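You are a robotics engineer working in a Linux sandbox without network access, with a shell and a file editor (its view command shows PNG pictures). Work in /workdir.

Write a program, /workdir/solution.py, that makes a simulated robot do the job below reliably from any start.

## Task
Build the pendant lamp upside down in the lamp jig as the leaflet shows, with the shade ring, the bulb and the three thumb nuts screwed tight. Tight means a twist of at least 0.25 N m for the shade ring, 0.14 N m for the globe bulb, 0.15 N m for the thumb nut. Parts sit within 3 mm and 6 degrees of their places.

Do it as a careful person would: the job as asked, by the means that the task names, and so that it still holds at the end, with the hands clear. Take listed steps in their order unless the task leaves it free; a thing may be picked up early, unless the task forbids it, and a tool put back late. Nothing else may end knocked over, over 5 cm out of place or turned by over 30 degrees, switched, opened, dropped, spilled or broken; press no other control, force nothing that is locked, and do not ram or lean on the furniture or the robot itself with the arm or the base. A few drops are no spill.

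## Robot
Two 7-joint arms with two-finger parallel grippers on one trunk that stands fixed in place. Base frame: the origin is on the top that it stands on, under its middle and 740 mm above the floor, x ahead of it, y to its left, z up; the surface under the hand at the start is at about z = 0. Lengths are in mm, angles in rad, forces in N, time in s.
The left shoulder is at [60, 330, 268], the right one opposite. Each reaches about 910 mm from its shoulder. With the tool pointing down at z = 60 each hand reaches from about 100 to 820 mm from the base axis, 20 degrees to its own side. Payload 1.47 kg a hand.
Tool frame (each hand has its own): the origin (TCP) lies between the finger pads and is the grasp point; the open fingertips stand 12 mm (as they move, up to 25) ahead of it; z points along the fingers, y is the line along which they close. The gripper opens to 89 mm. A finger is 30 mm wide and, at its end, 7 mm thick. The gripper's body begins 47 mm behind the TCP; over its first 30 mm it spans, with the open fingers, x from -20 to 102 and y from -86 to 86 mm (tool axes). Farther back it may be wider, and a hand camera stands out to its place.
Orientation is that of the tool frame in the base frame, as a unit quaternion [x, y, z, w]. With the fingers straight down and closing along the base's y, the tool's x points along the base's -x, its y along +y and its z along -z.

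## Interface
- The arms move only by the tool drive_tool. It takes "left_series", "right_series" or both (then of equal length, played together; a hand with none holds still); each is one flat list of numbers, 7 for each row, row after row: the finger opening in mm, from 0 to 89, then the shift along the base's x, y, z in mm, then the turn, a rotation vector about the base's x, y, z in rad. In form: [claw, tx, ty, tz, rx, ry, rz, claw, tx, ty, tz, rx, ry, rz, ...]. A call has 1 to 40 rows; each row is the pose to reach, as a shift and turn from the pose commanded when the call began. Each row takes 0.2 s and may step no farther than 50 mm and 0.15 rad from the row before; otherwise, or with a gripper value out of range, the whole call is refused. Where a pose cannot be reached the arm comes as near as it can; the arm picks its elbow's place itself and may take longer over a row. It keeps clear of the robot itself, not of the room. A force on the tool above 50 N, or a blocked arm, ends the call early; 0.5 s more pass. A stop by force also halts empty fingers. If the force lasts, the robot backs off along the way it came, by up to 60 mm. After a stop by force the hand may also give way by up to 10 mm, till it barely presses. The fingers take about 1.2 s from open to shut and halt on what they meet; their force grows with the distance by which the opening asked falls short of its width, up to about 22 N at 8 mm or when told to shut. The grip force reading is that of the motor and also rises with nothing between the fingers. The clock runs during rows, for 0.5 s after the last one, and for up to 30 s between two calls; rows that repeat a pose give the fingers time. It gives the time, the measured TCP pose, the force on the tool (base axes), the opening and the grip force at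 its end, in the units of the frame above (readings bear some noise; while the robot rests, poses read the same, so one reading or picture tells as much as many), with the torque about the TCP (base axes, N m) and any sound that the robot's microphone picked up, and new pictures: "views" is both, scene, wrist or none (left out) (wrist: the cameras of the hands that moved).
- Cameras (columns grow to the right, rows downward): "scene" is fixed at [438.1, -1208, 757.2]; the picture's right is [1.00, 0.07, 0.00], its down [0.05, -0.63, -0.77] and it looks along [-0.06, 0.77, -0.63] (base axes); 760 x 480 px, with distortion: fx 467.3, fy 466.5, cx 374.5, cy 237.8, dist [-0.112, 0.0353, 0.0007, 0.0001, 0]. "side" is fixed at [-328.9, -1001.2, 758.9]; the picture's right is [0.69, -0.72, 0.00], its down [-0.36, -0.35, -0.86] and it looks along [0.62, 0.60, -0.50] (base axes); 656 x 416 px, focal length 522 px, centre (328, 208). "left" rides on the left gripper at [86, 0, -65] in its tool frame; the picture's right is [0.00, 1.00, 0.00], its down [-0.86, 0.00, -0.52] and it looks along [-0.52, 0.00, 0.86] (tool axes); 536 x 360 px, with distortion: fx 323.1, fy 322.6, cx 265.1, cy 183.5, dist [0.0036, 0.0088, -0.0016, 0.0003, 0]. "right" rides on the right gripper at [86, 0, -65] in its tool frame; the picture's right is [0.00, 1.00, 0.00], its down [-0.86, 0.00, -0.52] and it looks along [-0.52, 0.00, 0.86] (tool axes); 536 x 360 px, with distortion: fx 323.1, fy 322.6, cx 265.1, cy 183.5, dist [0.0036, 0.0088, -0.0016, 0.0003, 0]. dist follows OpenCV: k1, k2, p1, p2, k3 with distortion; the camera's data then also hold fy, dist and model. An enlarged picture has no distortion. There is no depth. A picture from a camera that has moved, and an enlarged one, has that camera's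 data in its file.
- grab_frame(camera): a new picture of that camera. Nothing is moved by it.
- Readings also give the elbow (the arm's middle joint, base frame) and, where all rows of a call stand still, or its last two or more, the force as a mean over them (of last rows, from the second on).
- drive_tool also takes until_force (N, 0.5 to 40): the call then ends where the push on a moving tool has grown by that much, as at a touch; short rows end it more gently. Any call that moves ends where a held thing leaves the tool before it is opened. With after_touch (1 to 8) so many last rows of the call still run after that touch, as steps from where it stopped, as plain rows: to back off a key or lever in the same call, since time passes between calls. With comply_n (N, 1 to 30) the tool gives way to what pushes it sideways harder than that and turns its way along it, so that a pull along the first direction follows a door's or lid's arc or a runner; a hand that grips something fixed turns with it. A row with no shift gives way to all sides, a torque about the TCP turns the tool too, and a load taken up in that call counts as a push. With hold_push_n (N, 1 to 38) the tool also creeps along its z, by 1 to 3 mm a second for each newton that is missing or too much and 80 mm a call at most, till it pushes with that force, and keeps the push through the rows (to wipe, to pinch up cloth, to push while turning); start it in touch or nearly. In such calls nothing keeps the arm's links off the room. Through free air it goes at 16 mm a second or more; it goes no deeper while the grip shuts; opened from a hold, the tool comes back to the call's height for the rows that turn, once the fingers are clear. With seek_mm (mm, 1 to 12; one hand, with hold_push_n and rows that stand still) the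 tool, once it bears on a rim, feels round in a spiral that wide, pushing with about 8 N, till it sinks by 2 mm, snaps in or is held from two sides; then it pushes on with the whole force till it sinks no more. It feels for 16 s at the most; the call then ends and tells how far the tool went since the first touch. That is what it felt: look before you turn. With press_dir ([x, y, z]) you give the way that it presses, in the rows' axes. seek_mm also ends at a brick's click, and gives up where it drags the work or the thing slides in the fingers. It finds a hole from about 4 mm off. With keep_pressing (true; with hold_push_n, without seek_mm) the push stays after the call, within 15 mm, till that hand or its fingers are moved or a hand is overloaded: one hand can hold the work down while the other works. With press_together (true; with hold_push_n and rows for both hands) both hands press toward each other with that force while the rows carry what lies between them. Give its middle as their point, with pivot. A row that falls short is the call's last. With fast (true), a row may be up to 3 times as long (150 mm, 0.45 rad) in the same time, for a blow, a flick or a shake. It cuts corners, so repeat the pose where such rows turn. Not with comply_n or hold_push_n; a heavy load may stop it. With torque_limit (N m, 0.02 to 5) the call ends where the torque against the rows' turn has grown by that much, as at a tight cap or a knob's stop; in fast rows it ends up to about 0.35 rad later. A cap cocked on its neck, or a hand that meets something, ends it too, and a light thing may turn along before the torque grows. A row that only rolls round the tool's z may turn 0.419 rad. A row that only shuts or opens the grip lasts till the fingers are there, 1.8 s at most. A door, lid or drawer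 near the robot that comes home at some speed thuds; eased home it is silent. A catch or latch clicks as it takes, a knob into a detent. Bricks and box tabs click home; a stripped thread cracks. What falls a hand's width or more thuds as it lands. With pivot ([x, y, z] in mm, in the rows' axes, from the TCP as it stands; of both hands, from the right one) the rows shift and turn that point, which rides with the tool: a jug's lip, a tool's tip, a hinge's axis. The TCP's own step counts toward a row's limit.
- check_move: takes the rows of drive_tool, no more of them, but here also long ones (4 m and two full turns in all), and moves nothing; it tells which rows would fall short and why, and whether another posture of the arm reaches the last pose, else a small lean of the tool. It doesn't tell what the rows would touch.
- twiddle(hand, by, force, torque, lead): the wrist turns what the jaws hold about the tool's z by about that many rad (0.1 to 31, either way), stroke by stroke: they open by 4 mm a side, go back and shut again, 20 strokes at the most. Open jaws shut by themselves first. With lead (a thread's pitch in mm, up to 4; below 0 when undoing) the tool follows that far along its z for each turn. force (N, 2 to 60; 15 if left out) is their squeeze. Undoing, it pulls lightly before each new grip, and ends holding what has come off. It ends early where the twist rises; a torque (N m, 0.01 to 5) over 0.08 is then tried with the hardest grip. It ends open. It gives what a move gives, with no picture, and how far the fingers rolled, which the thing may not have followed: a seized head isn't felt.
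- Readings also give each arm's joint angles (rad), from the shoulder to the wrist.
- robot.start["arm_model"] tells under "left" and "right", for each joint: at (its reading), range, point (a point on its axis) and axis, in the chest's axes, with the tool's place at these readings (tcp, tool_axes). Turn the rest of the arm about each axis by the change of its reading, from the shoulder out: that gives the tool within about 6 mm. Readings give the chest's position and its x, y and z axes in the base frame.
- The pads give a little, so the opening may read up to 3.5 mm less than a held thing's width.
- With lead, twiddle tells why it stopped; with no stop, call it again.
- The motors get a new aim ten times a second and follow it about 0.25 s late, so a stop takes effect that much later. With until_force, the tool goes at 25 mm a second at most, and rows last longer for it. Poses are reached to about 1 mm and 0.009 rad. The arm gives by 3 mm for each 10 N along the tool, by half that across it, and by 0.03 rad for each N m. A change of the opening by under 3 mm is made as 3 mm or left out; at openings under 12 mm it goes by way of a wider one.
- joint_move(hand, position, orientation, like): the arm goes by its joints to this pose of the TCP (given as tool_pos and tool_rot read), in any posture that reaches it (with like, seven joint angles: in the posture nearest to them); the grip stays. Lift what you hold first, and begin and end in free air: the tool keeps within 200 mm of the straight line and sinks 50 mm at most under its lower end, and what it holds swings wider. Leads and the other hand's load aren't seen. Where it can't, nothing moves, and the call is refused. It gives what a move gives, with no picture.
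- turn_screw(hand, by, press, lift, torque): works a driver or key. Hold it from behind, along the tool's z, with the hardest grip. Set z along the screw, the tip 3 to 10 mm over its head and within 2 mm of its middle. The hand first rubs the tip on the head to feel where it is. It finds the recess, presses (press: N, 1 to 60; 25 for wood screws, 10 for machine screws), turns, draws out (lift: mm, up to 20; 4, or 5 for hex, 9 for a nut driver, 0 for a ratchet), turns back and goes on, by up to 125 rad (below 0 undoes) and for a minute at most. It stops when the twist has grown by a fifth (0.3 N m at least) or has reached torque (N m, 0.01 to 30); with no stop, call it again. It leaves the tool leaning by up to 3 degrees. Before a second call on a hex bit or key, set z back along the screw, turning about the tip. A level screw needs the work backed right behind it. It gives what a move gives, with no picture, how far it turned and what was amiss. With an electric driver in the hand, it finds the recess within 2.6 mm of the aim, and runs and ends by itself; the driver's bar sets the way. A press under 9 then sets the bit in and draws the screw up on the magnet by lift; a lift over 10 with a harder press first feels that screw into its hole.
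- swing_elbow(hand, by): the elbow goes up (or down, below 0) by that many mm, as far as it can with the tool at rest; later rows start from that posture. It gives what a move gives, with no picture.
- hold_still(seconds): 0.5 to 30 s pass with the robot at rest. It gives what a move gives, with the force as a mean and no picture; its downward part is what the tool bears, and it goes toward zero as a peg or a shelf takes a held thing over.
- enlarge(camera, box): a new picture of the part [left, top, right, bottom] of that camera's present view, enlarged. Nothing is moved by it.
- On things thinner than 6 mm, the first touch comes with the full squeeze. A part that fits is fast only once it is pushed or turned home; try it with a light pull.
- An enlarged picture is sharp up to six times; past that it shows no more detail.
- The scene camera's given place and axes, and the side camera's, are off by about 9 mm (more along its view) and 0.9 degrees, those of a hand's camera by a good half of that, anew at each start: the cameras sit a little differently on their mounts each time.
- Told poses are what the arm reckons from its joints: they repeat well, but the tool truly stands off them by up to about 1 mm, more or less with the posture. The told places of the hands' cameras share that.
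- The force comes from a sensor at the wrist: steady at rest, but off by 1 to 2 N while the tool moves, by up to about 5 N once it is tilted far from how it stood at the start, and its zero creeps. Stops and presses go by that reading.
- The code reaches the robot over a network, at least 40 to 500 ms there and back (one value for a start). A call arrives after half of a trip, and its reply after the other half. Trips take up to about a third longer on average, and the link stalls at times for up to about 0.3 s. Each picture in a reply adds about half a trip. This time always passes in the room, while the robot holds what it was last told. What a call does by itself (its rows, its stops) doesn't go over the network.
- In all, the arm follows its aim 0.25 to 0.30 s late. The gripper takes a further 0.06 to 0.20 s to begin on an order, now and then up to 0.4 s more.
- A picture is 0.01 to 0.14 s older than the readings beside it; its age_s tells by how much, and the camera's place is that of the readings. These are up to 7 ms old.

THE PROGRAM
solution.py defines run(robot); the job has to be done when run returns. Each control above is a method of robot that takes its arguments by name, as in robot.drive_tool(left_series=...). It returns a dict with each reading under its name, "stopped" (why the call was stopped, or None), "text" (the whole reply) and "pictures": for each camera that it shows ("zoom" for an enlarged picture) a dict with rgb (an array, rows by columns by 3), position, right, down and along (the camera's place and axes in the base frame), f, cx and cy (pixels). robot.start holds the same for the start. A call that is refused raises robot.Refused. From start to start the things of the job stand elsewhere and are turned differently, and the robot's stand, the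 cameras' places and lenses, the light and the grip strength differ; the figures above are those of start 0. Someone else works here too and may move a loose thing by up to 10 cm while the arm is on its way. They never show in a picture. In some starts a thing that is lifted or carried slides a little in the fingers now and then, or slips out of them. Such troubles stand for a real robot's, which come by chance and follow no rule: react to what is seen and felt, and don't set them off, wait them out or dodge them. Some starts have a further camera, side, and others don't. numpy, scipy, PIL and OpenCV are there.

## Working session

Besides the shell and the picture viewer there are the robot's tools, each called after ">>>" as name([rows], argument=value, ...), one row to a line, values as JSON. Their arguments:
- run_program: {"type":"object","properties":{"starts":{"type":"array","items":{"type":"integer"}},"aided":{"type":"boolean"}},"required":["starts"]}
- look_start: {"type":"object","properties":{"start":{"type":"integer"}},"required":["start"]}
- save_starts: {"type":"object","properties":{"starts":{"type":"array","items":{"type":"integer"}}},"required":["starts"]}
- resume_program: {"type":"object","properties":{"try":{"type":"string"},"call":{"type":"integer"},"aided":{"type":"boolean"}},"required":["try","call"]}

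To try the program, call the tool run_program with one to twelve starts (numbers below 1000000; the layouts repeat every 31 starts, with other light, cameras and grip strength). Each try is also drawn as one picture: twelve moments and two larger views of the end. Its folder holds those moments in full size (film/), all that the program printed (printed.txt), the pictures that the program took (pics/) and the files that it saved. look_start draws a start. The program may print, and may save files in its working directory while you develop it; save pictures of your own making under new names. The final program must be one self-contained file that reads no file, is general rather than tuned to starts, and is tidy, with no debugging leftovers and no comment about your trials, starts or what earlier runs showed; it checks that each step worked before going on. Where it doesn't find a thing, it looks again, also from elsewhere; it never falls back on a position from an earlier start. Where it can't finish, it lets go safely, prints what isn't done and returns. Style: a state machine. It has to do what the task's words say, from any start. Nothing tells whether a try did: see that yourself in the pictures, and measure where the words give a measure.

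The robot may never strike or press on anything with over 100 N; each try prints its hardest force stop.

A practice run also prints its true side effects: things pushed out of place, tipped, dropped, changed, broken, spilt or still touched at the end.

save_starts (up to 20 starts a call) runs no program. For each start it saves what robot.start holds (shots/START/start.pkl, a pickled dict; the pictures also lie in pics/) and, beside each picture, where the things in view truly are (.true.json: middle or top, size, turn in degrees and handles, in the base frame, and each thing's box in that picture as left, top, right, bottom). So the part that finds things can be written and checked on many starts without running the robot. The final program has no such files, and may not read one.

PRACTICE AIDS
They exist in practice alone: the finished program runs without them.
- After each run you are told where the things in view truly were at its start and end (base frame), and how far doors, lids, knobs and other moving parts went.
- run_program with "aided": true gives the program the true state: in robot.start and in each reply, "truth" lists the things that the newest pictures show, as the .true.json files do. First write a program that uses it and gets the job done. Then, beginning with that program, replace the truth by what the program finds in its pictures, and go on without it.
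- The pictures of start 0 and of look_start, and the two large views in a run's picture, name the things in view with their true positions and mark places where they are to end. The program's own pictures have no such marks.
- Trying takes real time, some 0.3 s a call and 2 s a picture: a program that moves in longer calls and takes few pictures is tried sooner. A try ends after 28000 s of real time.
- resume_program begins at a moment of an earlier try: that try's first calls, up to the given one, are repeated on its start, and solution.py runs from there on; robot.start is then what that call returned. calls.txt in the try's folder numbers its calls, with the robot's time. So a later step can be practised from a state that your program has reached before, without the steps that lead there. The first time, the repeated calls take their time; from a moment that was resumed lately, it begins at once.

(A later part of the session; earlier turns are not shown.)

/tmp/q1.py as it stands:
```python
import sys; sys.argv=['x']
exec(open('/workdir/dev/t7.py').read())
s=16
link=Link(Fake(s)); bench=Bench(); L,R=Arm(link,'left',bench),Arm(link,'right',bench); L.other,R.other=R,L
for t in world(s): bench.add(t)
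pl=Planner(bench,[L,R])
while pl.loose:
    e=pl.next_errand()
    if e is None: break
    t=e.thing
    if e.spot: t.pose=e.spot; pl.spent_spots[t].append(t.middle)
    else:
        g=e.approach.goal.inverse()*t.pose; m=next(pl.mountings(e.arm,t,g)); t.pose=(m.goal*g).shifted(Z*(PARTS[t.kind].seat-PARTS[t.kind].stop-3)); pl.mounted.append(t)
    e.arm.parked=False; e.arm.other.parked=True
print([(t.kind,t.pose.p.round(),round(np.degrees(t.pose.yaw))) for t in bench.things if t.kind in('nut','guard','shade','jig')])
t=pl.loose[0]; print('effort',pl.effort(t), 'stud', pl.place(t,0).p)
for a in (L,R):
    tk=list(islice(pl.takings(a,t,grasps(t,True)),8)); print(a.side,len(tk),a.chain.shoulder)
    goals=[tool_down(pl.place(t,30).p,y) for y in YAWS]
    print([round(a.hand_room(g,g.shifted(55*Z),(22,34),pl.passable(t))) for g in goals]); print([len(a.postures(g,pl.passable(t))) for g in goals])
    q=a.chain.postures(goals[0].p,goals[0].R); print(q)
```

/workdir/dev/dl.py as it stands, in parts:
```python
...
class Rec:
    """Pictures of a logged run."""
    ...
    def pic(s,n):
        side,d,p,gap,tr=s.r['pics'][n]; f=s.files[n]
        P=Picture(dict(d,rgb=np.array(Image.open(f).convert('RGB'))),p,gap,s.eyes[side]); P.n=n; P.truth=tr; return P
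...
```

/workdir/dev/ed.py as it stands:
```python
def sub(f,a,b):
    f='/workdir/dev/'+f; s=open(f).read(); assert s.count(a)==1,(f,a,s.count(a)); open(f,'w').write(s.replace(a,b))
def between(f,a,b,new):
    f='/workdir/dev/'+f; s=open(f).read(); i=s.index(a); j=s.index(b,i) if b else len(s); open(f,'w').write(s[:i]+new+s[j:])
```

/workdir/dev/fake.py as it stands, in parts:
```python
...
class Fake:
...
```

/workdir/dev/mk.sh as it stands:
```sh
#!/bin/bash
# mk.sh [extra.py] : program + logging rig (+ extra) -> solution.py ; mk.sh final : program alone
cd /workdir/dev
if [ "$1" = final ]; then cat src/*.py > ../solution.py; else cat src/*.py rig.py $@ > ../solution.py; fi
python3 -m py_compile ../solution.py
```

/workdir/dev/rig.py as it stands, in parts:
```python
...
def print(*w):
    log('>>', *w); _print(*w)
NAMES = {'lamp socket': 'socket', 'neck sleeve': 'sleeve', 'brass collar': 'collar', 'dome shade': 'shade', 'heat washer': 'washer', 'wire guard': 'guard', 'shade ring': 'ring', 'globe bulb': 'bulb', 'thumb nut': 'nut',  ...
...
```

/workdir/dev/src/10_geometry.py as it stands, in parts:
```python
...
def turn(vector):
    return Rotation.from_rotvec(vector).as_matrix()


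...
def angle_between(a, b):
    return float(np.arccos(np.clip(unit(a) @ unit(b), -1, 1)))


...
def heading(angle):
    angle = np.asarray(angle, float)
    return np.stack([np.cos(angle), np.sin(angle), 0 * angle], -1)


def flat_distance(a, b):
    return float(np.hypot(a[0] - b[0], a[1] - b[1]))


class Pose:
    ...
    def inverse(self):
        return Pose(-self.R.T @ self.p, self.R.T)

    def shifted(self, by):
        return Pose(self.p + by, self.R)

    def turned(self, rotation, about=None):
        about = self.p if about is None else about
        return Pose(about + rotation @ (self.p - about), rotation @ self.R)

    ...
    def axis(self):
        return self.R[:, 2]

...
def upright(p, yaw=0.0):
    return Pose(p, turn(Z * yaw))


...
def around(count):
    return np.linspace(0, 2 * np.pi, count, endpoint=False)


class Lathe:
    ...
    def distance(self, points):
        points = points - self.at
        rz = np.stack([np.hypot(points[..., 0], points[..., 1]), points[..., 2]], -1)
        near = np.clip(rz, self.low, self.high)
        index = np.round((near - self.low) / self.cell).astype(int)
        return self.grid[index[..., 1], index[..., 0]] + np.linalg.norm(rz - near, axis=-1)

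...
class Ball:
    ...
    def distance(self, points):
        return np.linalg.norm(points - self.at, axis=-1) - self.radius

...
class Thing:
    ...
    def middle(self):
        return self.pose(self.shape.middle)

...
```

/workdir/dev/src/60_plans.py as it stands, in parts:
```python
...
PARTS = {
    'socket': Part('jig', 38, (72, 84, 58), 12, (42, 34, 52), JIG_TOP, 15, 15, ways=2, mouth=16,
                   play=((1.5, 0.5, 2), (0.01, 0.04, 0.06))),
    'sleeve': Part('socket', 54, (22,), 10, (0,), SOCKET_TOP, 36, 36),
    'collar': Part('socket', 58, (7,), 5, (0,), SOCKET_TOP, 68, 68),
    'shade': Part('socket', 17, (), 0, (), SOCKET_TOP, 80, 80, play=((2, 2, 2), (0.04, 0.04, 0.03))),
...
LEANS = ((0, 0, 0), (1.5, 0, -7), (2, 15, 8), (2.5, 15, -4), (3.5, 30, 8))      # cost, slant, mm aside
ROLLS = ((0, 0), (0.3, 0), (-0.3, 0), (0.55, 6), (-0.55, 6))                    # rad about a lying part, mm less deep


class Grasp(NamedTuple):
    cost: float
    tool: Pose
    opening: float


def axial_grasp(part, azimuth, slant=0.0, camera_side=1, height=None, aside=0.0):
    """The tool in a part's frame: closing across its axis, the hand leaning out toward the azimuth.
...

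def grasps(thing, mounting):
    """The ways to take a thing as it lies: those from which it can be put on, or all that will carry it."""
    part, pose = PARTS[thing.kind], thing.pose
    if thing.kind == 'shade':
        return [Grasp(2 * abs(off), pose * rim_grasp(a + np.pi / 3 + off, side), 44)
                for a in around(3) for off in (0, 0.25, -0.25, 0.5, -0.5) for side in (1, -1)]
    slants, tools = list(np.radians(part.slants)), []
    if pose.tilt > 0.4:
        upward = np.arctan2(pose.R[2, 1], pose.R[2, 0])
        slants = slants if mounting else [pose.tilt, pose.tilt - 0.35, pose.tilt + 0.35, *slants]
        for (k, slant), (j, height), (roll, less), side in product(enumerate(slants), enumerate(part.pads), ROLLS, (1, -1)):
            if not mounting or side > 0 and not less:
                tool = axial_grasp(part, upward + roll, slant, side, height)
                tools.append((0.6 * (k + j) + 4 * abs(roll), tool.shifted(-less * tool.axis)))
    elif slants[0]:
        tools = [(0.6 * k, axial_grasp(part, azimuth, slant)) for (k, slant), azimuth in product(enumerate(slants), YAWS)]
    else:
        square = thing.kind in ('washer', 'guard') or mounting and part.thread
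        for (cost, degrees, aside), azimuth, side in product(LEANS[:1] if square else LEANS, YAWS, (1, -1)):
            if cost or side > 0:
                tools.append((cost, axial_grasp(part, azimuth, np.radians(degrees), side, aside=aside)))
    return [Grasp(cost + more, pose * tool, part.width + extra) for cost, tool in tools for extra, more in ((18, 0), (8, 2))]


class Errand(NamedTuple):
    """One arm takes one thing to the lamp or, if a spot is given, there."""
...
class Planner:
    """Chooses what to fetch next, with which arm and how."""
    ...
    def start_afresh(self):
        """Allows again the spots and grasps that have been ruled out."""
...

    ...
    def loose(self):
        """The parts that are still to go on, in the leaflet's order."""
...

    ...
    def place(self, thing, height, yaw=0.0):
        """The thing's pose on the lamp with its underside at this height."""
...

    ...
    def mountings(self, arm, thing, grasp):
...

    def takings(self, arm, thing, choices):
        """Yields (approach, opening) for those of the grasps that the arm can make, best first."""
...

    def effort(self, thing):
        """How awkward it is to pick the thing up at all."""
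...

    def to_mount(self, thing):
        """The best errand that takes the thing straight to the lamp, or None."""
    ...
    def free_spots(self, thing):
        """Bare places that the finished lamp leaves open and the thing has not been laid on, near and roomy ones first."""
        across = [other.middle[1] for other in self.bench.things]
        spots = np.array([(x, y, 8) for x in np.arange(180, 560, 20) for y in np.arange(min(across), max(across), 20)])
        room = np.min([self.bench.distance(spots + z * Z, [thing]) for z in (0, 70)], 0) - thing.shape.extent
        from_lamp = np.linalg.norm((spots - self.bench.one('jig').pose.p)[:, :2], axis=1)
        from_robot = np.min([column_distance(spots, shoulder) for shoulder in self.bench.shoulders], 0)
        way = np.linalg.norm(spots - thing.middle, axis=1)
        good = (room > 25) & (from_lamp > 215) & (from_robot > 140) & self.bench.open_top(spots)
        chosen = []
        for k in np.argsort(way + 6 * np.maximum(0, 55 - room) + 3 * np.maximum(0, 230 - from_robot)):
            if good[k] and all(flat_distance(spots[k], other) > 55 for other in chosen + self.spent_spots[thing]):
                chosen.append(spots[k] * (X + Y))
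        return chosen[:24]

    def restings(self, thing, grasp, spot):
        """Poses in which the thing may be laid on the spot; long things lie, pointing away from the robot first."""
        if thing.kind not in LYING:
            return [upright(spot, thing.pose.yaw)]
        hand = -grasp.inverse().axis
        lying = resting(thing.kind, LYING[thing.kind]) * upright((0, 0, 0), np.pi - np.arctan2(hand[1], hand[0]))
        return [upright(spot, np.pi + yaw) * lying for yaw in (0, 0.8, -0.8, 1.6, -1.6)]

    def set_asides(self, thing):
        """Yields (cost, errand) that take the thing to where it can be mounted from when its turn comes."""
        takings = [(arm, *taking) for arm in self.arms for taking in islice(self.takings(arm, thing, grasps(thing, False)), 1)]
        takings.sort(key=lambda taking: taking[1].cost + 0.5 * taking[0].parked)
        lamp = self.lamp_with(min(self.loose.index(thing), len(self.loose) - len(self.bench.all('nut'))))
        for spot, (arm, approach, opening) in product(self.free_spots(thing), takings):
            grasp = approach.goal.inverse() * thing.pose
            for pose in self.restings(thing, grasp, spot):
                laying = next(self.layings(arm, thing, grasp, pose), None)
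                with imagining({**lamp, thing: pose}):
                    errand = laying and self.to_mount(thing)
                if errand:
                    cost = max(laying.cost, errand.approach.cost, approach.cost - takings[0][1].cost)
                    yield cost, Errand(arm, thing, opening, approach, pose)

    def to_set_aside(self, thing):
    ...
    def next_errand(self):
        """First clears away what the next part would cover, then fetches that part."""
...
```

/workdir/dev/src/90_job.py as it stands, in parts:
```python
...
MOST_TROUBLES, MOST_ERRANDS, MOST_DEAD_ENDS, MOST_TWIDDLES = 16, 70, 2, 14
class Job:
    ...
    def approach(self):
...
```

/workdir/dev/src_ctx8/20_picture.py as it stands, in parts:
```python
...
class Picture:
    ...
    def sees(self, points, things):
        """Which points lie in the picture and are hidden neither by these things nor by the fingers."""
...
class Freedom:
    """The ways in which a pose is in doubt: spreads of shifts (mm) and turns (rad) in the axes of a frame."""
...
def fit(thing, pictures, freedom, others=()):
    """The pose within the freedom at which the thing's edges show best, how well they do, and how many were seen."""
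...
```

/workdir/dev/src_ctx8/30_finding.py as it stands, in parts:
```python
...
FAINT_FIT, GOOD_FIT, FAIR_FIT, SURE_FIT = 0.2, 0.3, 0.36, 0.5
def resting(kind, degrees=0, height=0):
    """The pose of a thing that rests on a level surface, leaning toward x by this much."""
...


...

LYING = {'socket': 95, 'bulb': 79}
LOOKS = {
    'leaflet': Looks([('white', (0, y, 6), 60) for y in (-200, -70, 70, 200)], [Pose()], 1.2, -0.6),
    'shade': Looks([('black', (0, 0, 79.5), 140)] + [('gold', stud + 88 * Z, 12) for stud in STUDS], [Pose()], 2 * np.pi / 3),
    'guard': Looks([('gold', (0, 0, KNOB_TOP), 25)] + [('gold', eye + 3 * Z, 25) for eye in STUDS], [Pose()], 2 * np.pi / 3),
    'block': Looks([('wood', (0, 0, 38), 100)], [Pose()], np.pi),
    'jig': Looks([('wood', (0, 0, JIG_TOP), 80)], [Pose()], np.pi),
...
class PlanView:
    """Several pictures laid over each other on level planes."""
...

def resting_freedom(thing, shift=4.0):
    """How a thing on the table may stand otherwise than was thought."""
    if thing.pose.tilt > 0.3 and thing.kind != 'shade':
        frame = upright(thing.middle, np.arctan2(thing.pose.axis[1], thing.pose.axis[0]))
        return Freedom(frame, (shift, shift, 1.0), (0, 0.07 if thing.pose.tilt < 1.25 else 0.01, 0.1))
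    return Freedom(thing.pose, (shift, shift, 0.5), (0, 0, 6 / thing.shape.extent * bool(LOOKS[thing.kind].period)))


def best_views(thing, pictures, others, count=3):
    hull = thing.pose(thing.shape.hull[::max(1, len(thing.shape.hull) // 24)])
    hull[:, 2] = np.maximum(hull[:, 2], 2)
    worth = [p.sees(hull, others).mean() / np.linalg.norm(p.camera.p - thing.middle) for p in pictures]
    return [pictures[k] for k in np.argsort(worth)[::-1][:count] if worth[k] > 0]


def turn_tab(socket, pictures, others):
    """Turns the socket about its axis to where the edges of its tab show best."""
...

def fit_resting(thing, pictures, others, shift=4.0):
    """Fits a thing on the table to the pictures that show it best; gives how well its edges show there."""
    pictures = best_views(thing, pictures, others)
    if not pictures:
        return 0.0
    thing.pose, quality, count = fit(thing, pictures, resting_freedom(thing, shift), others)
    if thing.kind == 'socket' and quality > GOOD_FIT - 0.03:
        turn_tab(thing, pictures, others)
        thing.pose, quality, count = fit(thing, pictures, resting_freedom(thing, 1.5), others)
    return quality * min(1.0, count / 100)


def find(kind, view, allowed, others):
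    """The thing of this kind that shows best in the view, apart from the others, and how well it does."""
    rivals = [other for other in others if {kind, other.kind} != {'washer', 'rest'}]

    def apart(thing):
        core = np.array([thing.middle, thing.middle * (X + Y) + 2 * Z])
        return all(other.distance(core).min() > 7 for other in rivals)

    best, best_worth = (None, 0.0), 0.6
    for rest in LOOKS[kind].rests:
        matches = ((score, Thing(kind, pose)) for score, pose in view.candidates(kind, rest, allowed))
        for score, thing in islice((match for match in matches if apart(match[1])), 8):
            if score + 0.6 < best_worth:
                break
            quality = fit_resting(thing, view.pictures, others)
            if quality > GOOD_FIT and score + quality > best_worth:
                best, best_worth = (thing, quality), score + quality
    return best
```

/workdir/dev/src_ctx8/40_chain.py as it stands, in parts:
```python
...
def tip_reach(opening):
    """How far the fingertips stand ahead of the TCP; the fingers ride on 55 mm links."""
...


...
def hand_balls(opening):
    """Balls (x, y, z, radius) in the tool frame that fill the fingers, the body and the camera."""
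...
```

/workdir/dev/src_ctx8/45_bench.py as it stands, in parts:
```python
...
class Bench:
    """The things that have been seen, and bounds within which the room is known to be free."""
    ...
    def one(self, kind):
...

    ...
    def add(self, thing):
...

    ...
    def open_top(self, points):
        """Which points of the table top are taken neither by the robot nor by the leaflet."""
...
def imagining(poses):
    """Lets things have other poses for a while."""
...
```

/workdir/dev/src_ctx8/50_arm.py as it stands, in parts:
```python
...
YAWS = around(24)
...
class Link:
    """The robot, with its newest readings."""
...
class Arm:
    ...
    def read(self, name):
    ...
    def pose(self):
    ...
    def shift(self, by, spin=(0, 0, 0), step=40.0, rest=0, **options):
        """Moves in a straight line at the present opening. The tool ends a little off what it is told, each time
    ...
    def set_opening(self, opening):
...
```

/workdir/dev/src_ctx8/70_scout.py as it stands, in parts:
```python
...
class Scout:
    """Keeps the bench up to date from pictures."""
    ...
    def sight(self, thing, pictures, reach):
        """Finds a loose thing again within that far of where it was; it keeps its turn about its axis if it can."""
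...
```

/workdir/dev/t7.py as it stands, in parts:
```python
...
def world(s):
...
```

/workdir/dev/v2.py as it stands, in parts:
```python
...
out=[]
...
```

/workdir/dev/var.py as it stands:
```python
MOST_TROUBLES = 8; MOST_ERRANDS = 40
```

```bash
cd /workdir && cat > /tmp/p3.py <<'EOF'
exec(open('/workdir/dev/ed.py').read())
sub('src/60_plans.py',"        return chosen[:24]\n","        return chosen\n")
# finding
sub('src/30_finding.py',"""(0, 0.07 if thing.pose.tilt < 1.25 else 0.01, 0.1))""","""(0, 0.07 if thing.pose.tilt < 1.25 else 0.01, max(0.1, 4 / thing.shape.extent)))""")
between('src/30_finding.py',"def fit_resting(","def find(",'''def fit_fallen(nut, pictures, others):
    """Tries every way in which a nut that has fallen may rest there; standing upright has the benefit of the doubt."""
    poses = [nut.pose] + [upright(nut.middle * (X + Y), yaw) * resting('nut', degrees)
                          for degrees, headings in NUT_RESTS for yaw in around(headings)]
    guesses = [Thing('nut', pose) for pose in poses]
    fits = [fit(guess, pictures, resting_freedom(guess, 3.0), others) for guess in guesses]
    fits = [(pose, quality - 0.07 * (pose.tilt > 0.3), count) for pose, quality, count in fits]
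    return max(fits, key=lambda found: found[1] * min(1.0, found[2] / 100))


def fit_resting(thing, pictures, others, shift=4.0):
    """Fits a thing on the table to the pictures that show it best; gives how well its edges show there."""
    pictures = best_views(thing, pictures, others)
    if not pictures:
        return 0.0
    thing.pose, quality, count = fit(thing, pictures, resting_freedom(thing, shift), others)
    if thing.kind == 'socket' and quality > GOOD_FIT - 0.03:
        turn_tab(thing, pictures, others)
        thing.pose, quality, count = fit(thing, pictures, resting_freedom(thing, 1.5), others)
    if thing.kind == 'nut' and FAINT_FIT < quality < SURE_FIT + 0.08:
        thing.pose, quality, count = fit_fallen(thing, pictures, others)
    return quality * min(1.0, count / 100)


''')
sub('src/30_finding.py',"LYING = {'socket': 95, 'bulb': 79}\n","""LYING = {'socket': 95, 'bulb': 79}
NUT_RESTS = ((0, 1), (54, 10), (90, 10), (180, 1))      # degrees of lean, and how many headings to try
""")
# grasps
sub('src/60_plans.py',"""ROLLS = ((0, 0), (0.3, 0), (-0.3, 0), (0.55, 6), (-0.55, 6))                    # rad about a lying part, mm less deep
""","""ROLLS = ((0, 0), (0.3, 0), (-0.3, 0), (0.55, 6), (-0.55, 6))                    # rad about a lying part, mm less deep
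RIGHTINGS = ((0, 52, -1), (0.5, 38, 1), (3, 0, 1), (3, 0, -1))                  # cost, lean, the camera's side
""")
sub('src/60_plans.py','''def grasps(thing, mounting):''','''def righting_grasp(nut, azimuth, lean, camera_side):
    """A tipped nut's knurl between the ends of the fingers, a corner of which is just off the table.
    The hand leans out toward the azimuth; leaning it the other way turns the nut up by a quarter."""
    z, lower = -heading(azimuth) * np.sin(lean) - Z * np.cos(lean), heading(azimuth) * np.cos(lean) - Z * np.sin(lean)
    tips = nut.pose(10 * Z) + (1 if lean else 5) * z
    if lean:
        tips -= lower * max(0, 15.5 - (tips[2] - 1) / np.sin(lean))
    axes = np.column_stack([camera_side * lower, np.cross(z, camera_side * lower), z])
    return Pose(tips - tip_reach(PARTS['nut'].width) * z, axes)


def has_tipped(thing):
    return thing.kind == 'nut' and thing.pose.tilt > 0.4


def grasps(thing, mounting):''')
sub('src/60_plans.py','''    slants, tools = list(np.radians(part.slants)), []
''','''    if has_tipped(thing):
        ways = product(YAWS, RIGHTINGS[:2]) if pose.tilt > 2.4 else product([np.arctan2(*pose.axis[1::-1])], RIGHTINGS)
        return [Grasp(cost, righting_grasp(thing, azimuth, np.radians(degrees), side), part.width + 18)
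                for azimuth, (cost, degrees, side) in ways if not mounting]
    slants, tools = list(np.radians(part.slants)), []
''')
between('src/60_plans.py',"    def restings(self","    def set_asides(self",'''    def restings(self, thing, grasp, spot):
        """Poses in which the thing may be let go on the spot, the fingertips not below the table.
        Long things and those held from the side lie, pointing away from the robot first."""
        hand, rest, yaws = -grasp.inverse().axis, Pose(), [thing.pose.yaw]
        if thing.kind in LYING or hand[2] < 0.5:
            rest = resting(thing.kind, LYING.get(thing.kind, 90)) * upright((0, 0, 0), np.pi - np.arctan2(hand[1], hand[0]))
            yaws = np.pi + np.array([0, 0.8, -0.8, 1.6, -1.6])
        lowest = (rest * grasp.inverse())(hand_balls(PARTS[thing.kind].width)[:, :3])[:, 2].min()
        return [upright(spot - min(lowest, 0) * Z, yaw) * rest for yaw in yaws]

    def onward_cost(self, thing):
        """How awkward it is to take the thing on toward the lamp."""
        if has_tipped(thing):
            return self.effort(thing)
        errand = self.to_mount(thing)
        return errand.approach.cost if errand else np.inf

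''')
sub('src/60_plans.py','''                with imagining({**lamp, thing: pose}):
                    errand = laying and self.to_mount(thing)
                if errand:
                    cost = max(laying.cost, errand.approach.cost, approach.cost - takings[0][1].cost)
                    yield cost, Errand(arm, thing, opening, approach, pose)
''','''                with imagining({**lamp, thing: pose}):
                    cost = max(laying.cost, self.onward_cost(thing), approach.cost - takings[0][1].cost) if laying else np.inf
                if cost < np.inf:
                    yield cost, Errand(arm, thing, opening, approach, pose)
''')
EOF
python3 /tmp/p3.py && dev/mk.sh var.py && cat dev/t9.py | head -30 && cat > dev/t10.py <<'EOF'
import sys; args=sys.argv[1:]; sys.argv=['x']
exec(open('/workdir/dev/t7.py').read())
for s in map(int,args):
  rnd=np.random.default_rng(s)
  link=Link(Fake(s)); bench=Bench(); L,R=Arm(link,'left',bench),Arm(link,'right',bench); L.other,R.other=R,L
  for t in world(s): bench.add(t)
  pl=Planner(bench,[L,R])
  for t in pl.loose[:-3]: t.pose=pl.place(t,PARTS[t.kind].seat); pl.mounted.append(t)
  for t in pl.loose[1:]: bench.things.remove(t)
  t=pl.loose[0]; J=bench.one('jig').pose.p
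  for k in range(6):
    while True:
        p=np.array([rnd.uniform(180,560),J[1]+rnd.uniform(-350,300),0])
        if bench.distance(p[None]+8*Z,[t])[0]>15 and flat_distance(p,J)>135 and bench.open_top(p[None])[0]: break
    deg=[90,90,90,90,54,180][k]; yaw=rnd.uniform(-np.pi,np.pi); t.pose=upright(p,yaw)*resting('nut',deg); pl.start_afresh(); out=[]; t0=time.time()
    while True:
        e=pl.next_errand()
        if e is None: out.append('STUCK'); break
        tag=f'{e.arm.side[0].upper()}/{np.degrees(angle_between(e.approach.goal.axis,-Z)):.0f}({e.approach.cost:.0f})'
        if not e.spot: out.append(tag); break
        lift=e.spot(t.shape.hull)[:,2].min(); out.append(tag+f'>{np.degrees(e.spot.tilt):.0f}+{lift:.1f}'); t.pose=e.spot.shifted(-lift*Z); pl.spent_spots[t].append(t.middle)
    print(s,p[:2].round(),deg,round(np.degrees(yaw)),f'{time.time()-t0:.0f}s',' '.join(out),flush=True)
EOF
(python3 dev/t10.py 0 2 4 > /tmp/a.txt 2>&1 & python3 dev/t10.py 1 16 > /tmp/b.txt 2>&1; python3 dev/t7.py 16 >> /tmp/b.txt 2>&1; wait); cat /tmp/a.txt /tmp/b.txt
```

```text
exec(open('/workdir/dev/dl.py').read())
for s in [int(a) for a in sys.argv[1:]] or SURV:
    P=survey(s); t0=time.time(); T=truth(s); b=Bench(); b.shoulders=[np.array([60,330,268.]),np.array([60,-330,268.])]; sc=Scout(b,None); sc.discover(P); out=[]
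    for t in b.things:
        tt=[x for x in T if NAMES.get(x['name'])==t.kind]
        if t.kind=='jig': out.append(f'jig {t.pose.p.round(1)} {np.degrees(t.pose.yaw):.1f}')
        if not tt: continue
        if t.kind in('leaflet','guard'): x=true_thing(tt[0]); e=x.pose.p-t.pose.p; e=abs(e[0]) if t.kind=='leaflet' else np.hypot(*e[:2])
        else: e=min(flat_distance(x['centre'],t.pose((0,0,t.shape.hull[:,2].max()/2))) for x in tt)
        if e>2 or t.kind in('socket','leaflet'): out.append(f'{t.kind} {e:.1f}'+(f" tilt {np.degrees(t.pose.tilt):.0f}/{tt[0]['tilt']} y{wrap(np.degrees(t.pose.yaw)-tt[0]['yaw'],180):.0f}" if t.kind=='socket' else ''))
    print(s,f'{time.time()-t0:.0f}s',sc.missing,' | '.join(out),flush=True)
0 [ 422. -305.] 90 -165 0s STUCK
0 [186.  49.] 90 149 1s R/0(3)>90+0.0 L/38(1)>0+2.4 L/0(0)
0 [387. 128.] 90 114 0s R/38(1)>0+2.4 L/0(0)
0 [181.  77.] 90 -168 1s R/0(4)>90+0.0 L/38(1)>0+2.4 L/0(0)
0 [ 191. -399.] 54 61 1s L/38(7)>0+0.0 L/0(0)
0 [326. 168.] 180 173 1s L/52(0)>90+4.9 L/38(1)>0+2.8 R/0(0)
2 [ 279. -286.] 90 113 1s L/0(6)>90+0.0 R/38(1)>0+2.4 L/0(2)
2 [215. -90.] 90 82 0s R/38(1)>0+2.4 L/0(0)
2 [ 251. -444.] 90 -81 0s R/52(1)>0+1.8 R/0(1)
2 [ 237. -199.] 90 61 0s L/0(8)>90+0.0 R/38(1)>0+2.4 L/0(2)
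2 [548. -36.] 54 -39 0s STUCK
2 [ 251. -255.] 180 4 2s R/52(1)>90+4.8 L/0(3)>90+0.1 R/38(1)>0+2.6 L/0(3)
4 [551. -27.] 90 39 1s L/0(4)>90+0.0 L/52(0)>0+1.8 L/0(0)
4 [323. 441.] 90 -117 1s L/0(5)>90+0.0 R/38(1)>0+2.4 L/0(3)
4 [344. 433.] 90 174 0s STUCK
4 [320. 550.] 90 154 0s L/38(1)>0+2.4 L/0(0)
4 [248. 316.] 54 74 0s L/52(1)>0+0.0 L/0(1)
4 [538. 353.] 180 -132 1s L/52(1)>90+4.7 R/0(3)>90+0.0 STUCK
1 [374. 138.] 90 -128 0s L/38(2)>0+2.4 L/0(0)
1 [ 540. -277.] 90 -28 0s STUCK
1 [ 389. -462.] 90 91 0s R/0(3)>90+0.0 R/38(1)>0+2.4 R/0(0)
1 [ 384. -266.] 90 104 0s STUCK
1 [ 231. -218.] 54 -107 0s L/0(7)>0+4.8 L/0(0)
1 [280.   8.] 180 -79 1s L/52(0)>90+4.7 L/38(1)>0+2.5 L/0(0)
16 [ 216. -254.] 90 44 0s STUCK
16 [188.  89.] 90 127 0s R/0(6)>90+0.0 STUCK
16 [544. 160.] 90 59 0s L/0(3)>90+0.0 R/52(1)>0+1.8 L/0(0)
16 [286. 141.] 90 -72 0s R/0(3)>90+0.0 R/38(1)>0+2.4 L/0(0)
16 [ 438. -102.] 54 -152 0s STUCK
16 [550.  84.] 180 145 0s L/52(0)>90+5.0 STUCK
16 23s/3 R:sock/42 R:slee(2)[3] R:coll(4)[2] R:nut>340,111 L:nut(2)>520,111 R:nut>500,-469 R:shad/42 R:wash[3] R:ring/15(3)>420,91 R:ring R:bulb/20(4)>419,47 L:bulb/52 R:guar R:nut R:nut STUCK nut
```

```bash
cd /workdir && cat >> /tmp/q1.py <<'EOF'
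print('----')
print(pl.spent_spots[t], [s[:2].round().tolist() for s in pl.free_spots(t)])
print([(round(c,1),e.spot.p[:2].round().tolist()) for c,e in pl.set_asides(t)])
for y in (100,):
  with imagining({t:upright((340,y,0))}):
    for ap,op in islice(pl.takings(L,t,grasps(t,True)),2):
        g=ap.goal.inverse()*t.pose; print(ap.cost,[round(m.cost,1) for m in islice(pl.mountings(L,t,g),3)])
EOF
python3 /tmp/q1.py | sed -n '/----/,$p'
```

```text
----
[array([ 500.21, -469.17,    8.  ])] [[440.0, -469.0], [380.0, -469.0], [320.0, -469.0], [280.0, -429.0], [280.0, -369.0], [240.0, -469.0]]
[]
0.11581862932960255 [np.float64(3.9), np.float64(3.9), np.float64(3.9)]
0.12890859871956006 [np.float64(3.9), np.float64(3.9), np.float64(3.9)]
```

```bash
cd /workdir && cat > /tmp/p4.py <<'EOF'
exec(open('/workdir/dev/ed.py').read())
sub('src/60_plans.py',"""        across = [other.middle[1] for other in self.bench.things]
""","""        lamp = self.bench.one('jig').pose.p
        across = [other.middle[1] for other in self.bench.things] + [lamp[1] - 380, min(lamp[1] + 330, self.bench.left_bound - 190)]
""")
sub('src/60_plans.py',"""np.linalg.norm((spots - self.bench.one('jig').pose.p)[:, :2], axis=1)""","""np.linalg.norm((spots - lamp)[:, :2], axis=1)""")
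sub('t10.py',"if e is None: out.append('STUCK'); break","if e is None: out.append(f'STUCK eff {pl.effort(t):.1f} r {flat_distance(t.middle,J):.0f} leaf {bench.one(\"leaflet\").pose.p[:2].round()}'); break")
EOF
python3 /tmp/p4.py; (python3 dev/t10.py 0 2 4 > /tmp/a.txt 2>&1 & python3 dev/t10.py 1 16 > /tmp/b.txt 2>&1; python3 dev/t7.py 16 >> /tmp/b.txt 2>&1; wait); cat /tmp/a.txt /tmp/b.txt | grep "STUCK\|^16 ..s"
```

```text
0 [ 422. -305.] 90 -165 0s STUCK eff inf r 175 leaf [ 567. -193.]
2 [548. -36.] 54 -39 0s STUCK eff inf r 171 leaf [ 578. -150.]
4 [344. 433.] 90 174 0s STUCK eff inf r 174 leaf [582. 255.]
1 [ 540. -277.] 90 -28 0s STUCK eff inf r 200 leaf [ 578. -150.]
1 [ 384. -266.] 90 104 0s STUCK eff inf r 137 leaf [ 578. -150.]
16 [ 216. -254.] 90 44 0s STUCK eff inf r 153 leaf [ 467. -181.]
16 [ 438. -102.] 54 -152 0s STUCK eff inf r 136 leaf [ 467. -181.]
16 27s/4 R:sock/42 R:slee(2)[3] R:coll(4)[2] R:nut>340,111 L:nut(2)>520,111 R:nut>500,-469 R:shad/42 R:wash[3] R:ring/15(3)>420,171 R:ring R:bulb/20(4)>419,47 L:bulb/52 R:guar R:nut R:nut R:nut>400,90 L:nut[4]
```

```bash
cd /workdir && cat > /tmp/p5.py <<'EOF'
exec(open('/workdir/dev/ed.py').read())
between('src/60_plans.py',"RIGHTINGS = ","\n\n\nclass Grasp","""RIGHTINGS = ((0, 52, -1, 0), (0.5, 38, 1, 0),                                   # cost, lean, the camera's side, roll
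             *((3 + abs(roll), 0, side, roll) for side in (1, -1) for roll in (0, 0.35, -0.35)))""")
sub('src/60_plans.py',"(1 if lean else 5) * z","(1 if lean else 3) * z")
between('src/60_plans.py',"    if has_tipped(thing):\n        ways","    elif slants[0]:",'''    slants, tools = list(np.radians(part.slants)), []
    if has_tipped(thing):
        ways = product(YAWS, RIGHTINGS[:2]) if pose.tilt > 2.4 else product([np.arctan2(*pose.axis[1::-1])], RIGHTINGS)
        for azimuth, (cost, degrees, side, roll) in () if mounting else ways:
            tool = pose.inverse() * righting_grasp(thing, azimuth, np.radians(degrees), side)
            tools.append((cost, tool.turned(turn(Z * roll), 0 * Z)))
    elif pose.tilt > 0.4:
        upward = np.arctan2(pose.R[2, 1], pose.R[2, 0])
        slants = slants if mounting else [pose.tilt, pose.tilt - 0.35, pose.tilt + 0.35, *slants]
        for (k, slant), (j, height), (roll, less), side in product(enumerate(slants), enumerate(part.pads), ROLLS, (1, -1)):
            if not mounting or side > 0 and not less:
                tool = axial_grasp(part, upward + roll, slant, side, height)
                tools.append((0.6 * (k + j) + 4 * abs(roll), tool.shifted(-less * tool.axis)))
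''')
EOF
python3 /tmp/p5.py; dev/mk.sh var.py; cat > dev/c9.py <<'EOF'
exec(open('/workdir/dev/dl.py').read())
S=pickle.load(open('/workdir/dev/drops.pkl','rb')); Rs={}; C=Counter(); bad=[]
for run,n,x in S:
    k=NAMES[x['name']]; R=Rs.setdefault(run,Rec(run)); tp=R.r['pics'][n][2]
    if k!='nut' or n<21: continue
    c=np.array(x['centre']); far=tp[2]>200
    if flat_distance(tp,c)>(150 if far else 30): continue
    p=R.pic(n)
    if p.sees(c[None]+10*Z,[]).mean()<1: continue
    b=Bench(); b.shoulders=[np.array([60,330,268.]),np.array([60,-330,268.])]; sc=Scout(b,None)
    if far:
        v=PlanView([p],c-60,c+60); t,q=find('nut',v,np.linalg.norm((v.points-c)[...,:2],axis=-1)<25,[]); ok=t is not None
    else:
        t=Thing('nut',upright(c*(1,1,0)+(2,-2,0))); b.add(t); ok=sc.sight(t,[p],40)
    got=round(np.degrees(t.pose.tilt)/18)*18 if ok else None
    C['far' if far else 'near',x['tilt'],got]+=1
    if not ok or got!=x['tilt'] or np.linalg.norm(t.pose(8*Z)-c)>2.5: bad.append((run,n,x['tilt'],got,ok and (t.pose(8*Z)-c).round(1)))
print(C); print(*bad,sep='\n')
EOF
(python3 dev/c9.py > /tmp/a.txt 2>&1; python3 dev/t10.py 0 1 4 | grep STUCK >> /tmp/a.txt) & sed -i "s/if e>2 or t.kind in('socket','leaflet'): out/if e>2 or has_tipped(t): out/" dev/t9.py; python3 dev/t9.py > /tmp/b.txt 2>&1; wait; cat /tmp/a.txt /tmp/b.txt
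```

```text
Counter({('near', 0, 0): 20, ('near', 90, 90): 17, ('far', 90, 90): 6, ('near', 180, 180): 4, ('near', 90, 72): 4, ('far', 90, 72): 4, ('far', 90, 0): 3, ('far', 0, 0): 3, ('far', 180, 0): 2, ('near', 90, None): 1, ('far', 54, 54): 1, ('near', 54, 0): 1, ('near', 54, 54): 1})
('035_start0', 37, 180, 0, array([-0.1, -0.6,  0.3]))
('035_start1', 34, 90, 0, array([ 1.2,  3.2, -2. ]))
('035_start1', 36, 90, 72, array([-0.6,  1.7,  1.4]))
('035_start12', 34, 90, 72, array([-3.7,  0.8,  1.1]))
('035_start12', 36, 90, 90, array([0.1, 2.3, 2.2]))
('035_start2', 37, 90, 72, array([ 0.5, -0.5,  1.9]))
('035_start2', 41, 90, 90, array([-2.5, -0.7,  1.1]))
('035_start2', 57, 90, 72, array([-2.1, -1. ,  1. ]))
('035_start2', 59, 90, 90, array([ 0.9, -2.2,  0.8]))
('035_start2', 77, 90, 0, array([ 0.1,  4. , -2. ]))
('035_start3', 37, 90, 72, array([2.7, 0.2, 1.5]))
('035_start3', 39, 90, 72, array([1.2, 1.5, 2.2]))
('035_start3', 41, 90, 90, array([-0.4, -1.4,  3.7]))
('035_start3', 56, 90, 0, array([ 3.1, -1.7, -1.8]))
('035_start3', 60, 90, 90, array([-1.4,  0.8,  2.9]))
('035_start3', 79, 90, None, False)
('035_start5', 37, 90, 72, array([1.7, 2.7, 0.5]))
('035_start5', 39, 90, 72, array([1.3, 1.3, 1.3]))
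('035_start7', 41, 54, 0, array([-3.9,  5. , -2.1]))
('035_start7', 59, 180, 0, array([-0.3, -0.1,  0. ]))
0 [ 422. -305.] 90 -165 0s STUCK eff inf r 175 leaf [ 567. -193.]
1 [ 540. -277.] 90 -28 0s STUCK eff inf r 200 leaf [ 578. -150.]
1 [ 384. -266.] 90 104 0s STUCK eff inf r 137 leaf [ 578. -150.]
0 27s [] jig [ 405.4 -129.2   -0.5] 89.9
1 37s [] jig [ 404.8 -129.2   -0. ] 90.1
2 39s [] leaflet 6.1 | guard 2.3 | block 2.7 | jig [ 404.8 -130.2   -1. ] 90.1 | bulb 2.5
3 17s [] jig [ 405.9 -130.5    0.5] 90.1
4 17s [] jig [405.1 270.5   0.7] 90.1
7 16s [] jig [ 405.1 -129.6    0.2] 90.2
9 23s [] jig [ 405.7 -129.9    0.2] 89.9 | sleeve 2.1
10 21s [] leaflet 2.2 | block 2.5 | jig [ 406.5 -130.3    0.1] 89.7 | washer 2.8 | rest 2.6
12 15s [] jig [ 406.  -128.5   -3. ] 90.4 | rest 2.2
13 22s [] leaflet 5.1 | guard 2.9 | jig [ 404.9 -131.2    0.6] 90.0
15 20s [] leaflet 2.0 | jig [ 405.  -129.3   -1. ] 90.0
16 16s [] jig [ 305.4 -130.8   -0. ] 90.3
```

```bash
cd /workdir && cat > /tmp/p6.py <<'EOF'
exec(open('/workdir/dev/ed.py').read())
between('src/30_finding.py',"def resting_freedom(","def best_views(",'''def resting_freedom(thing, shift=4.0):
    """How a thing on the table may stand otherwise than was thought."""
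    if thing.pose.tilt < 0.3 or thing.kind == 'shade':
        return Freedom(thing.pose, (shift, shift, 0.5), (0, 0, 6 / thing.shape.extent * bool(LOOKS[thing.kind].period)))
    frame = upright(thing.middle, np.arctan2(thing.pose.axis[1], thing.pose.axis[0]))
    if thing.kind == 'nut':
        return Freedom(frame, (shift, shift, 0.3), (0, 0, 0.25))
    return Freedom(frame, (shift, shift, 1.0), (0, 0.07 if thing.pose.tilt < 1.25 else 0.01, 0.1))


''')
sub('src/30_finding.py',"resting('nut', degrees)\n","resting('nut', degrees, -np.sin(np.radians(degrees)))\n")
EOF
python3 /tmp/p6.py; python3 dev/c9.py
```

```text
Counter({('near', 90, 90): 21, ('near', 0, 0): 20, ('far', 90, 90): 10, ('near', 180, 180): 4, ('far', 90, 0): 3, ('far', 0, 0): 3, ('far', 180, 0): 2, ('near', 90, None): 1, ('far', 54, 54): 1, ('near', 54, 0): 1, ('near', 54, 54): 1})
('035_start0', 37, 180, 0, array([-0.1, -0.6,  0.3]))
('035_start1', 34, 90, 0, array([ 1.2,  3.2, -2. ]))
('035_start2', 77, 90, 0, array([ 0.1,  4. , -2. ]))
('035_start3', 56, 90, 0, array([ 3.1, -1.7, -1.8]))
('035_start3', 79, 90, None, False)
('035_start7', 41, 54, 0, array([-3.9,  5. , -2.1]))
('035_start7', 59, 180, 0, array([-0.3, -0.1,  0. ]))
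```

```bash
cd /workdir
cat > dev/e15.py <<'EOF'
MOST_TROUBLES = 10; MOST_ERRANDS = 45
_grip0 = Job.grip
def _grip_drop(self):
    r = _grip0(self)
    if self.errand.thing.kind == 'nut' and not getattr(self, 'dropped', 0):
        self.dropped = 1; a = self.errand.arm; a.shift(50 * Z); o = a.opening; a.set_opening(34); a.set_opening(o); print('FORCED DROP')
    return r
Job.grip = _grip_drop
EOF
cat dev/dryall.sh; (timeout 570 dev/dryall.sh > /tmp/dry.txt 2>&1 &) ; sleep 1; cat dev/rig.py | cut -c1-220
```

```text
cd /workdir; (python3 dev/dry.py $(seq 0 2 30) > /tmp/a.txt 2>&1 & python3 dev/dry.py $(seq 1 2 30) > /tmp/b.txt 2>&1; wait)
cat /tmp/a.txt /tmp/b.txt | grep -v "^START\|lamp is built" | sed 's/  */ /g' | cut -c1-240 | uniq -c | head -90


# ---- development rig
import pickle, time
np.set_printoptions(precision=1, suppress=True, linewidth=200)
LOGF = open('log.txt', 'w')
T0 = time.time()
_print = print
def log(*w):
    _print(*w, file=LOGF, flush=True)
def print(*w):
    log('>>', *w); _print(*w)
NAMES = {'lamp socket': 'socket', 'neck sleeve': 'sleeve', 'brass collar': 'collar', 'dome shade': 'shade', 'heat washer': 'washer', 'wire guard': 'guard', 'shade ring': 'ring', 'globe bulb': 'bulb', 'thumb nut': 'nut', 
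REC = {'pics': {}, 'fits': [], 'eyes': {}, 'bench': []}
G = {'n': 0, 'truth': [], 'time': 0}
def flat(p): return (p.p.copy(), p.R.copy())
_call = Link.call
def _logged(self, control, **a):
    r = _call(self, control, **a)
    if 'text' not in r:
        log('  REFUSED', control, a.get('hand'), np.array(a.get('position', [])), r['stopped'][:200]); return r
    G['n'] += 1; G['time'] = r.get('time', G['time'])
    if control == 'grab_frame':
        G['truth'] = r.get('truth') or []; G['data'] = {k: v for k, v in r['pictures'][a['camera']].items() if k != 'rgb'}
    elif 'left_tool_pos' in r:
        h = a.get('hand') or ('left' if 'left_series' in a else 'right')
        extra = ' / '.join(l for l in r['text'].split('\n') if not l.startswith(('left_', 'right_', 'chest', 'time', 'stops so far', 'hardest', 'truth')) and 'joints allow' not in l)
        extra = extra.replace('the force on the tool changed by as much as was asked; the commanded pose now lies on the row\'s line, as far along as the tool got', 'TOUCH')
        log(f"  #{G['n']} {r['time']} {control[:5]}{'F' if 'until_force' in a else ''} {h[0]} p{r[h+'_tool_pos']} F{r[h+'_force']} M{r[h+'_moment']} g{r[h+'_finger_gap']}".replace(', ', ','), extra[:260])
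    return r
Link.call = _logged
_look = Arm.look
def look(self):
    p = _look(self); p.n = G['n']; REC['pics'][p.n] = (self.side, G['data'], self.pose.p, self.gap, G['truth']); return p
Arm.look = look
def centre(t):
    return t.pose((10 * (t.kind == 'guard'), 0, t.shape.hull[:, 2].max() / 2))
def versus(t):
    c = centre(t); ts = [x for x in G['truth'] if NAMES.get(x['name']) == t.kind]
    if not ts: return ''
    x = min(ts, key=lambda x: np.linalg.norm(c - x['centre']))
    if t.kind == 'guard': c = t.pose((0, 0, 34.5)) + 10 * heading(np.radians(x['yaw'] + 90))
    per = {'socket': 180, 'shade': 120, 'guard': 120}.get(t.kind)
    ye = f" yawerr {wrap(np.degrees(t.pose.yaw) - x['yaw'] - (90 if per == 120 else 0), per):.0f}" if per and x['tilt'] < 20 else ''
    return f"ERR {c - x['centre']}{ye} truetilt {x['tilt']}"
def tell(t): return f'{t.kind} {t.pose.p} tilt {np.degrees(t.pose.tilt):.1f} {versus(t)}'
_fit = fit
def fit(*a):
    r = _fit(*a); G.setdefault('q', []).append((round(r[1], 2), r[2])); return r
_refine = Scout.refine
def refine(self, thing, pictures, frame, shifts, turns, least):
    G['q'] = []; others = self.bench.besides(thing); before = thing.pose; ok = _refine(self, thing, pictures, frame, shifts, turns, least)
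    REC['fits'].append(dict(state=G.get('state'), kind=thing.kind, start=flat(before), end=flat(thing.pose), pics=[p.n for p in pictures], frame=flat(frame), shifts=shifts, turns=turns, others=[(o.kind, flat(o.pose)) for
    log(f'   fit{len(REC["fits"]) - 1}@{pictures[-1].n}', G['q'][0], G['q'][-1][0], 'moved', thing.pose(before.inverse()(frame.p)) - frame.p, tell(thing), '' if ok else 'FAILED'); return ok
Scout.refine = refine
_sight = Scout.sight
def sight(self, thing, pictures, reach):
    G['q'] = []; before = thing.middle; ok = _sight(self, thing, pictures, reach)
    log(f'   sight@{pictures[-1].n}', reach, G['q'][:3], 'moved', thing.middle - before, tell(thing), '' if ok else 'FAILED'); return ok
Scout.sight = sight
_seat = Scout.sight_seat
def sight_seat(self, thing, pictures):
    G['q'] = []; self.planner.square_up(); base = self.bench.one(PARTS[thing.kind].onto); before = self.planner.place(thing, PARTS[thing.kind].entry).p
    start = flat(base.pose); _seat(self, thing, pictures)
    REC.setdefault('seats', []).append(dict(state=G.get('state'), kind=thing.kind, start=start, end=flat(base.pose), pics=[p.n for p in pictures], things=[(o.kind, flat(o.pose), o is thing) for o in self.bench.things], p
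    log(f'   seat{len(REC["seats"]) - 1}@{pictures[-1].n}', G['q'], 'moved', self.planner.place(thing, PARTS[thing.kind].entry).p - before, tell(base), f'yaw {np.degrees(base.pose.yaw):.1f}')
Scout.sight_seat = sight_seat
_lower = Job.lower
def lower(self, height, enough, nudge):
    ok = _lower(self, height, enough, nudge); log('   lower', height, nudge[0], round(nudge[1], 2), 'height', round(self.height(self.errand.thing), 1), 'ok' if ok else 'SHORT'); return ok
Job.lower = lower
def _state(name):
    f = getattr(Job, name)
    def g(self):
        e = self.errand; G['state'] = name
        log(f"{name.upper()} t={G['time']} real={time.time() - T0:.0f}", f'{e.arm.side} {e.thing.kind} spot={e.spot and e.spot.p}' if e and name == 'approach' else '')
        if name in ('plan', 'finish'):
            REC['eyes'] = {a.side: (flat(a.eye.mount), a.eye.table) for a in self.arms}
            REC['bench'].append((G['n'], [(t.kind, flat(t.pose), t in self.planner.mounted) for t in self.bench.things], {a.side: a.joints for a in self.arms}))
            pickle.dump(REC, open('rec.pkl', 'wb'))
        r = f(self)
        if name in ('survey', 'search'): log('   have', [(t.kind, *t.middle[:2].round().astype(int).tolist()) for t in self.bench.things], 'missing', self.scout.missing)
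        if name in ('check', 'insert') and e.thing in self.bench.things and e.thing not in self.planner.mounted[:-1]: log('   height', e.thing.kind, round(self.height(e.thing), 1))
        return r
    setattr(Job, name, g)
for _s in State:
    if _s is not State.DONE: _state(_s.name.lower())
_run = run
def run(robot):
    try: _run(robot)
    except Exception:
        import traceback; log(traceback.format_exc()); raise
    finally: pickle.dump(REC, open('rec.pkl', 'wb'))
```

```bash
cd /workdir && pkill -f dev/dry.py; sleep 1; dev/mk.sh var.py; bash dev/dryall.sh > /tmp/dry.txt 2>&1; cat /tmp/dry.txt
```

```text
      1 Traceback (most recent call last):
      1  File "/workdir/dev/dry.py", line 47, in <module>
      1  t0=time.time(); r=Sim(S); j=r.job=Job(r); print('START',S); j.run(); print(S,'errands',j.errands,'sim',round(r.t),'cpu',round(time.time()-t0),'via',VIA,'barred',[len(a.barred) for a in j.arms],flush=True)
      1  ~~~~~^^
      1  File "/workdir/dev/src/90_job.py", line 43, in run
      1  state = getattr(self, state.name.lower())()
      1  File "/workdir/dev/dry.py", line 25, in survey
      1  for arm,y in((self.right,-560),(self.left,330),(self.right,-250)): arm.look_around((360,y,330))
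      1  ~~~~~~~~~~~~~~~^^^^^^^^^^^^^
      1  File "/workdir/dev/src/50_arm.py", line 365, in look_around
      1  self.go_above(place)
      1  ~~~~~~~~~~~~~^^^^^^^
      1  File "/workdir/dev/src/50_arm.py", line 360, in go_above
      1  return self.go(self.approaches([(0, tool_down(place, yaw)) for yaw in YAWS]))
      1  ~~~~~~~^^^^^^^^^^^^^^^^^^^^^^^^^^^^^^^^^^^^^^^^^^^^^^^^^^^^^^^^^^^^^^^
      1  File "/workdir/dev/src/50_arm.py", line 355, in go
      1  if self.travel(approach):
      1  ~~~~~~~~~~~^^^^^^^^^^
      1  File "/workdir/dev/src/50_arm.py", line 334, in travel
      1  route = self.route(approach.hover, approach.joints, swinging)
      1 TypeError: route() takes 3 positional arguments but 4 were given
      1 Traceback (most recent call last):
      1  File "/workdir/dev/dry.py", line 47, in <module>
      1  t0=time.time(); r=Sim(S); j=r.job=Job(r); print('START',S); j.run(); print(S,'errands',j.errands,'sim',round(r.t),'cpu',round(time.time()-t0),'via',VIA,'barred',[len(a.barred) for a in j.arms],flush=True)
      1  ~~~~~^^
      1  File "/workdir/dev/src/90_job.py", line 43, in run
      1  state = getattr(self, state.name.lower())()
      1  File "/workdir/dev/dry.py", line 25, in survey
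      1  for arm,y in((self.right,-560),(self.left,330),(self.right,-250)): arm.look_around((360,y,330))
      1  ~~~~~~~~~~~~~~~^^^^^^^^^^^^^
      1  File "/workdir/dev/src/50_arm.py", line 365, in look_around
      1  self.go_above(place)
      1  ~~~~~~~~~~~~~^^^^^^^
      1  File "/workdir/dev/src/50_arm.py", line 360, in go_above
      1  return self.go(self.approaches([(0, tool_down(place, yaw)) for yaw in YAWS]))
      1  ~~~~~~~^^^^^^^^^^^^^^^^^^^^^^^^^^^^^^^^^^^^^^^^^^^^^^^^^^^^^^^^^^^^^^^
      1  File "/workdir/dev/src/50_arm.py", line 355, in go
      1  if self.travel(approach):
      1  ~~~~~~~~~~~^^^^^^^^^^
      1  File "/workdir/dev/src/50_arm.py", line 334, in travel
      1  route = self.route(approach.hover, approach.joints, swinging)
      1 TypeError: route() takes 3 positional arguments but 4 were given
```

```bash
cd /workdir && sed -i 's/def route(self,\s*\([a-z]*\),\s*\([a-z]*\))/def route(self,\1,\2,sw)/; s/_route(self,\s*\([a-z]*\),\s*\([a-z]*\))/_route(self,\1,\2,sw)/' dev/dry.py; grep -n "route" dev/dry.py | cut -c1-200
```

```text
37:_route=Arm.route; seen=set(); VIA=[0]
38:def route(self,goal,q,sw):
39:    r=_route(self,goal,q,sw); key=(self.side,*self.pose.p.round(-1))
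45:Arm.route=route
```

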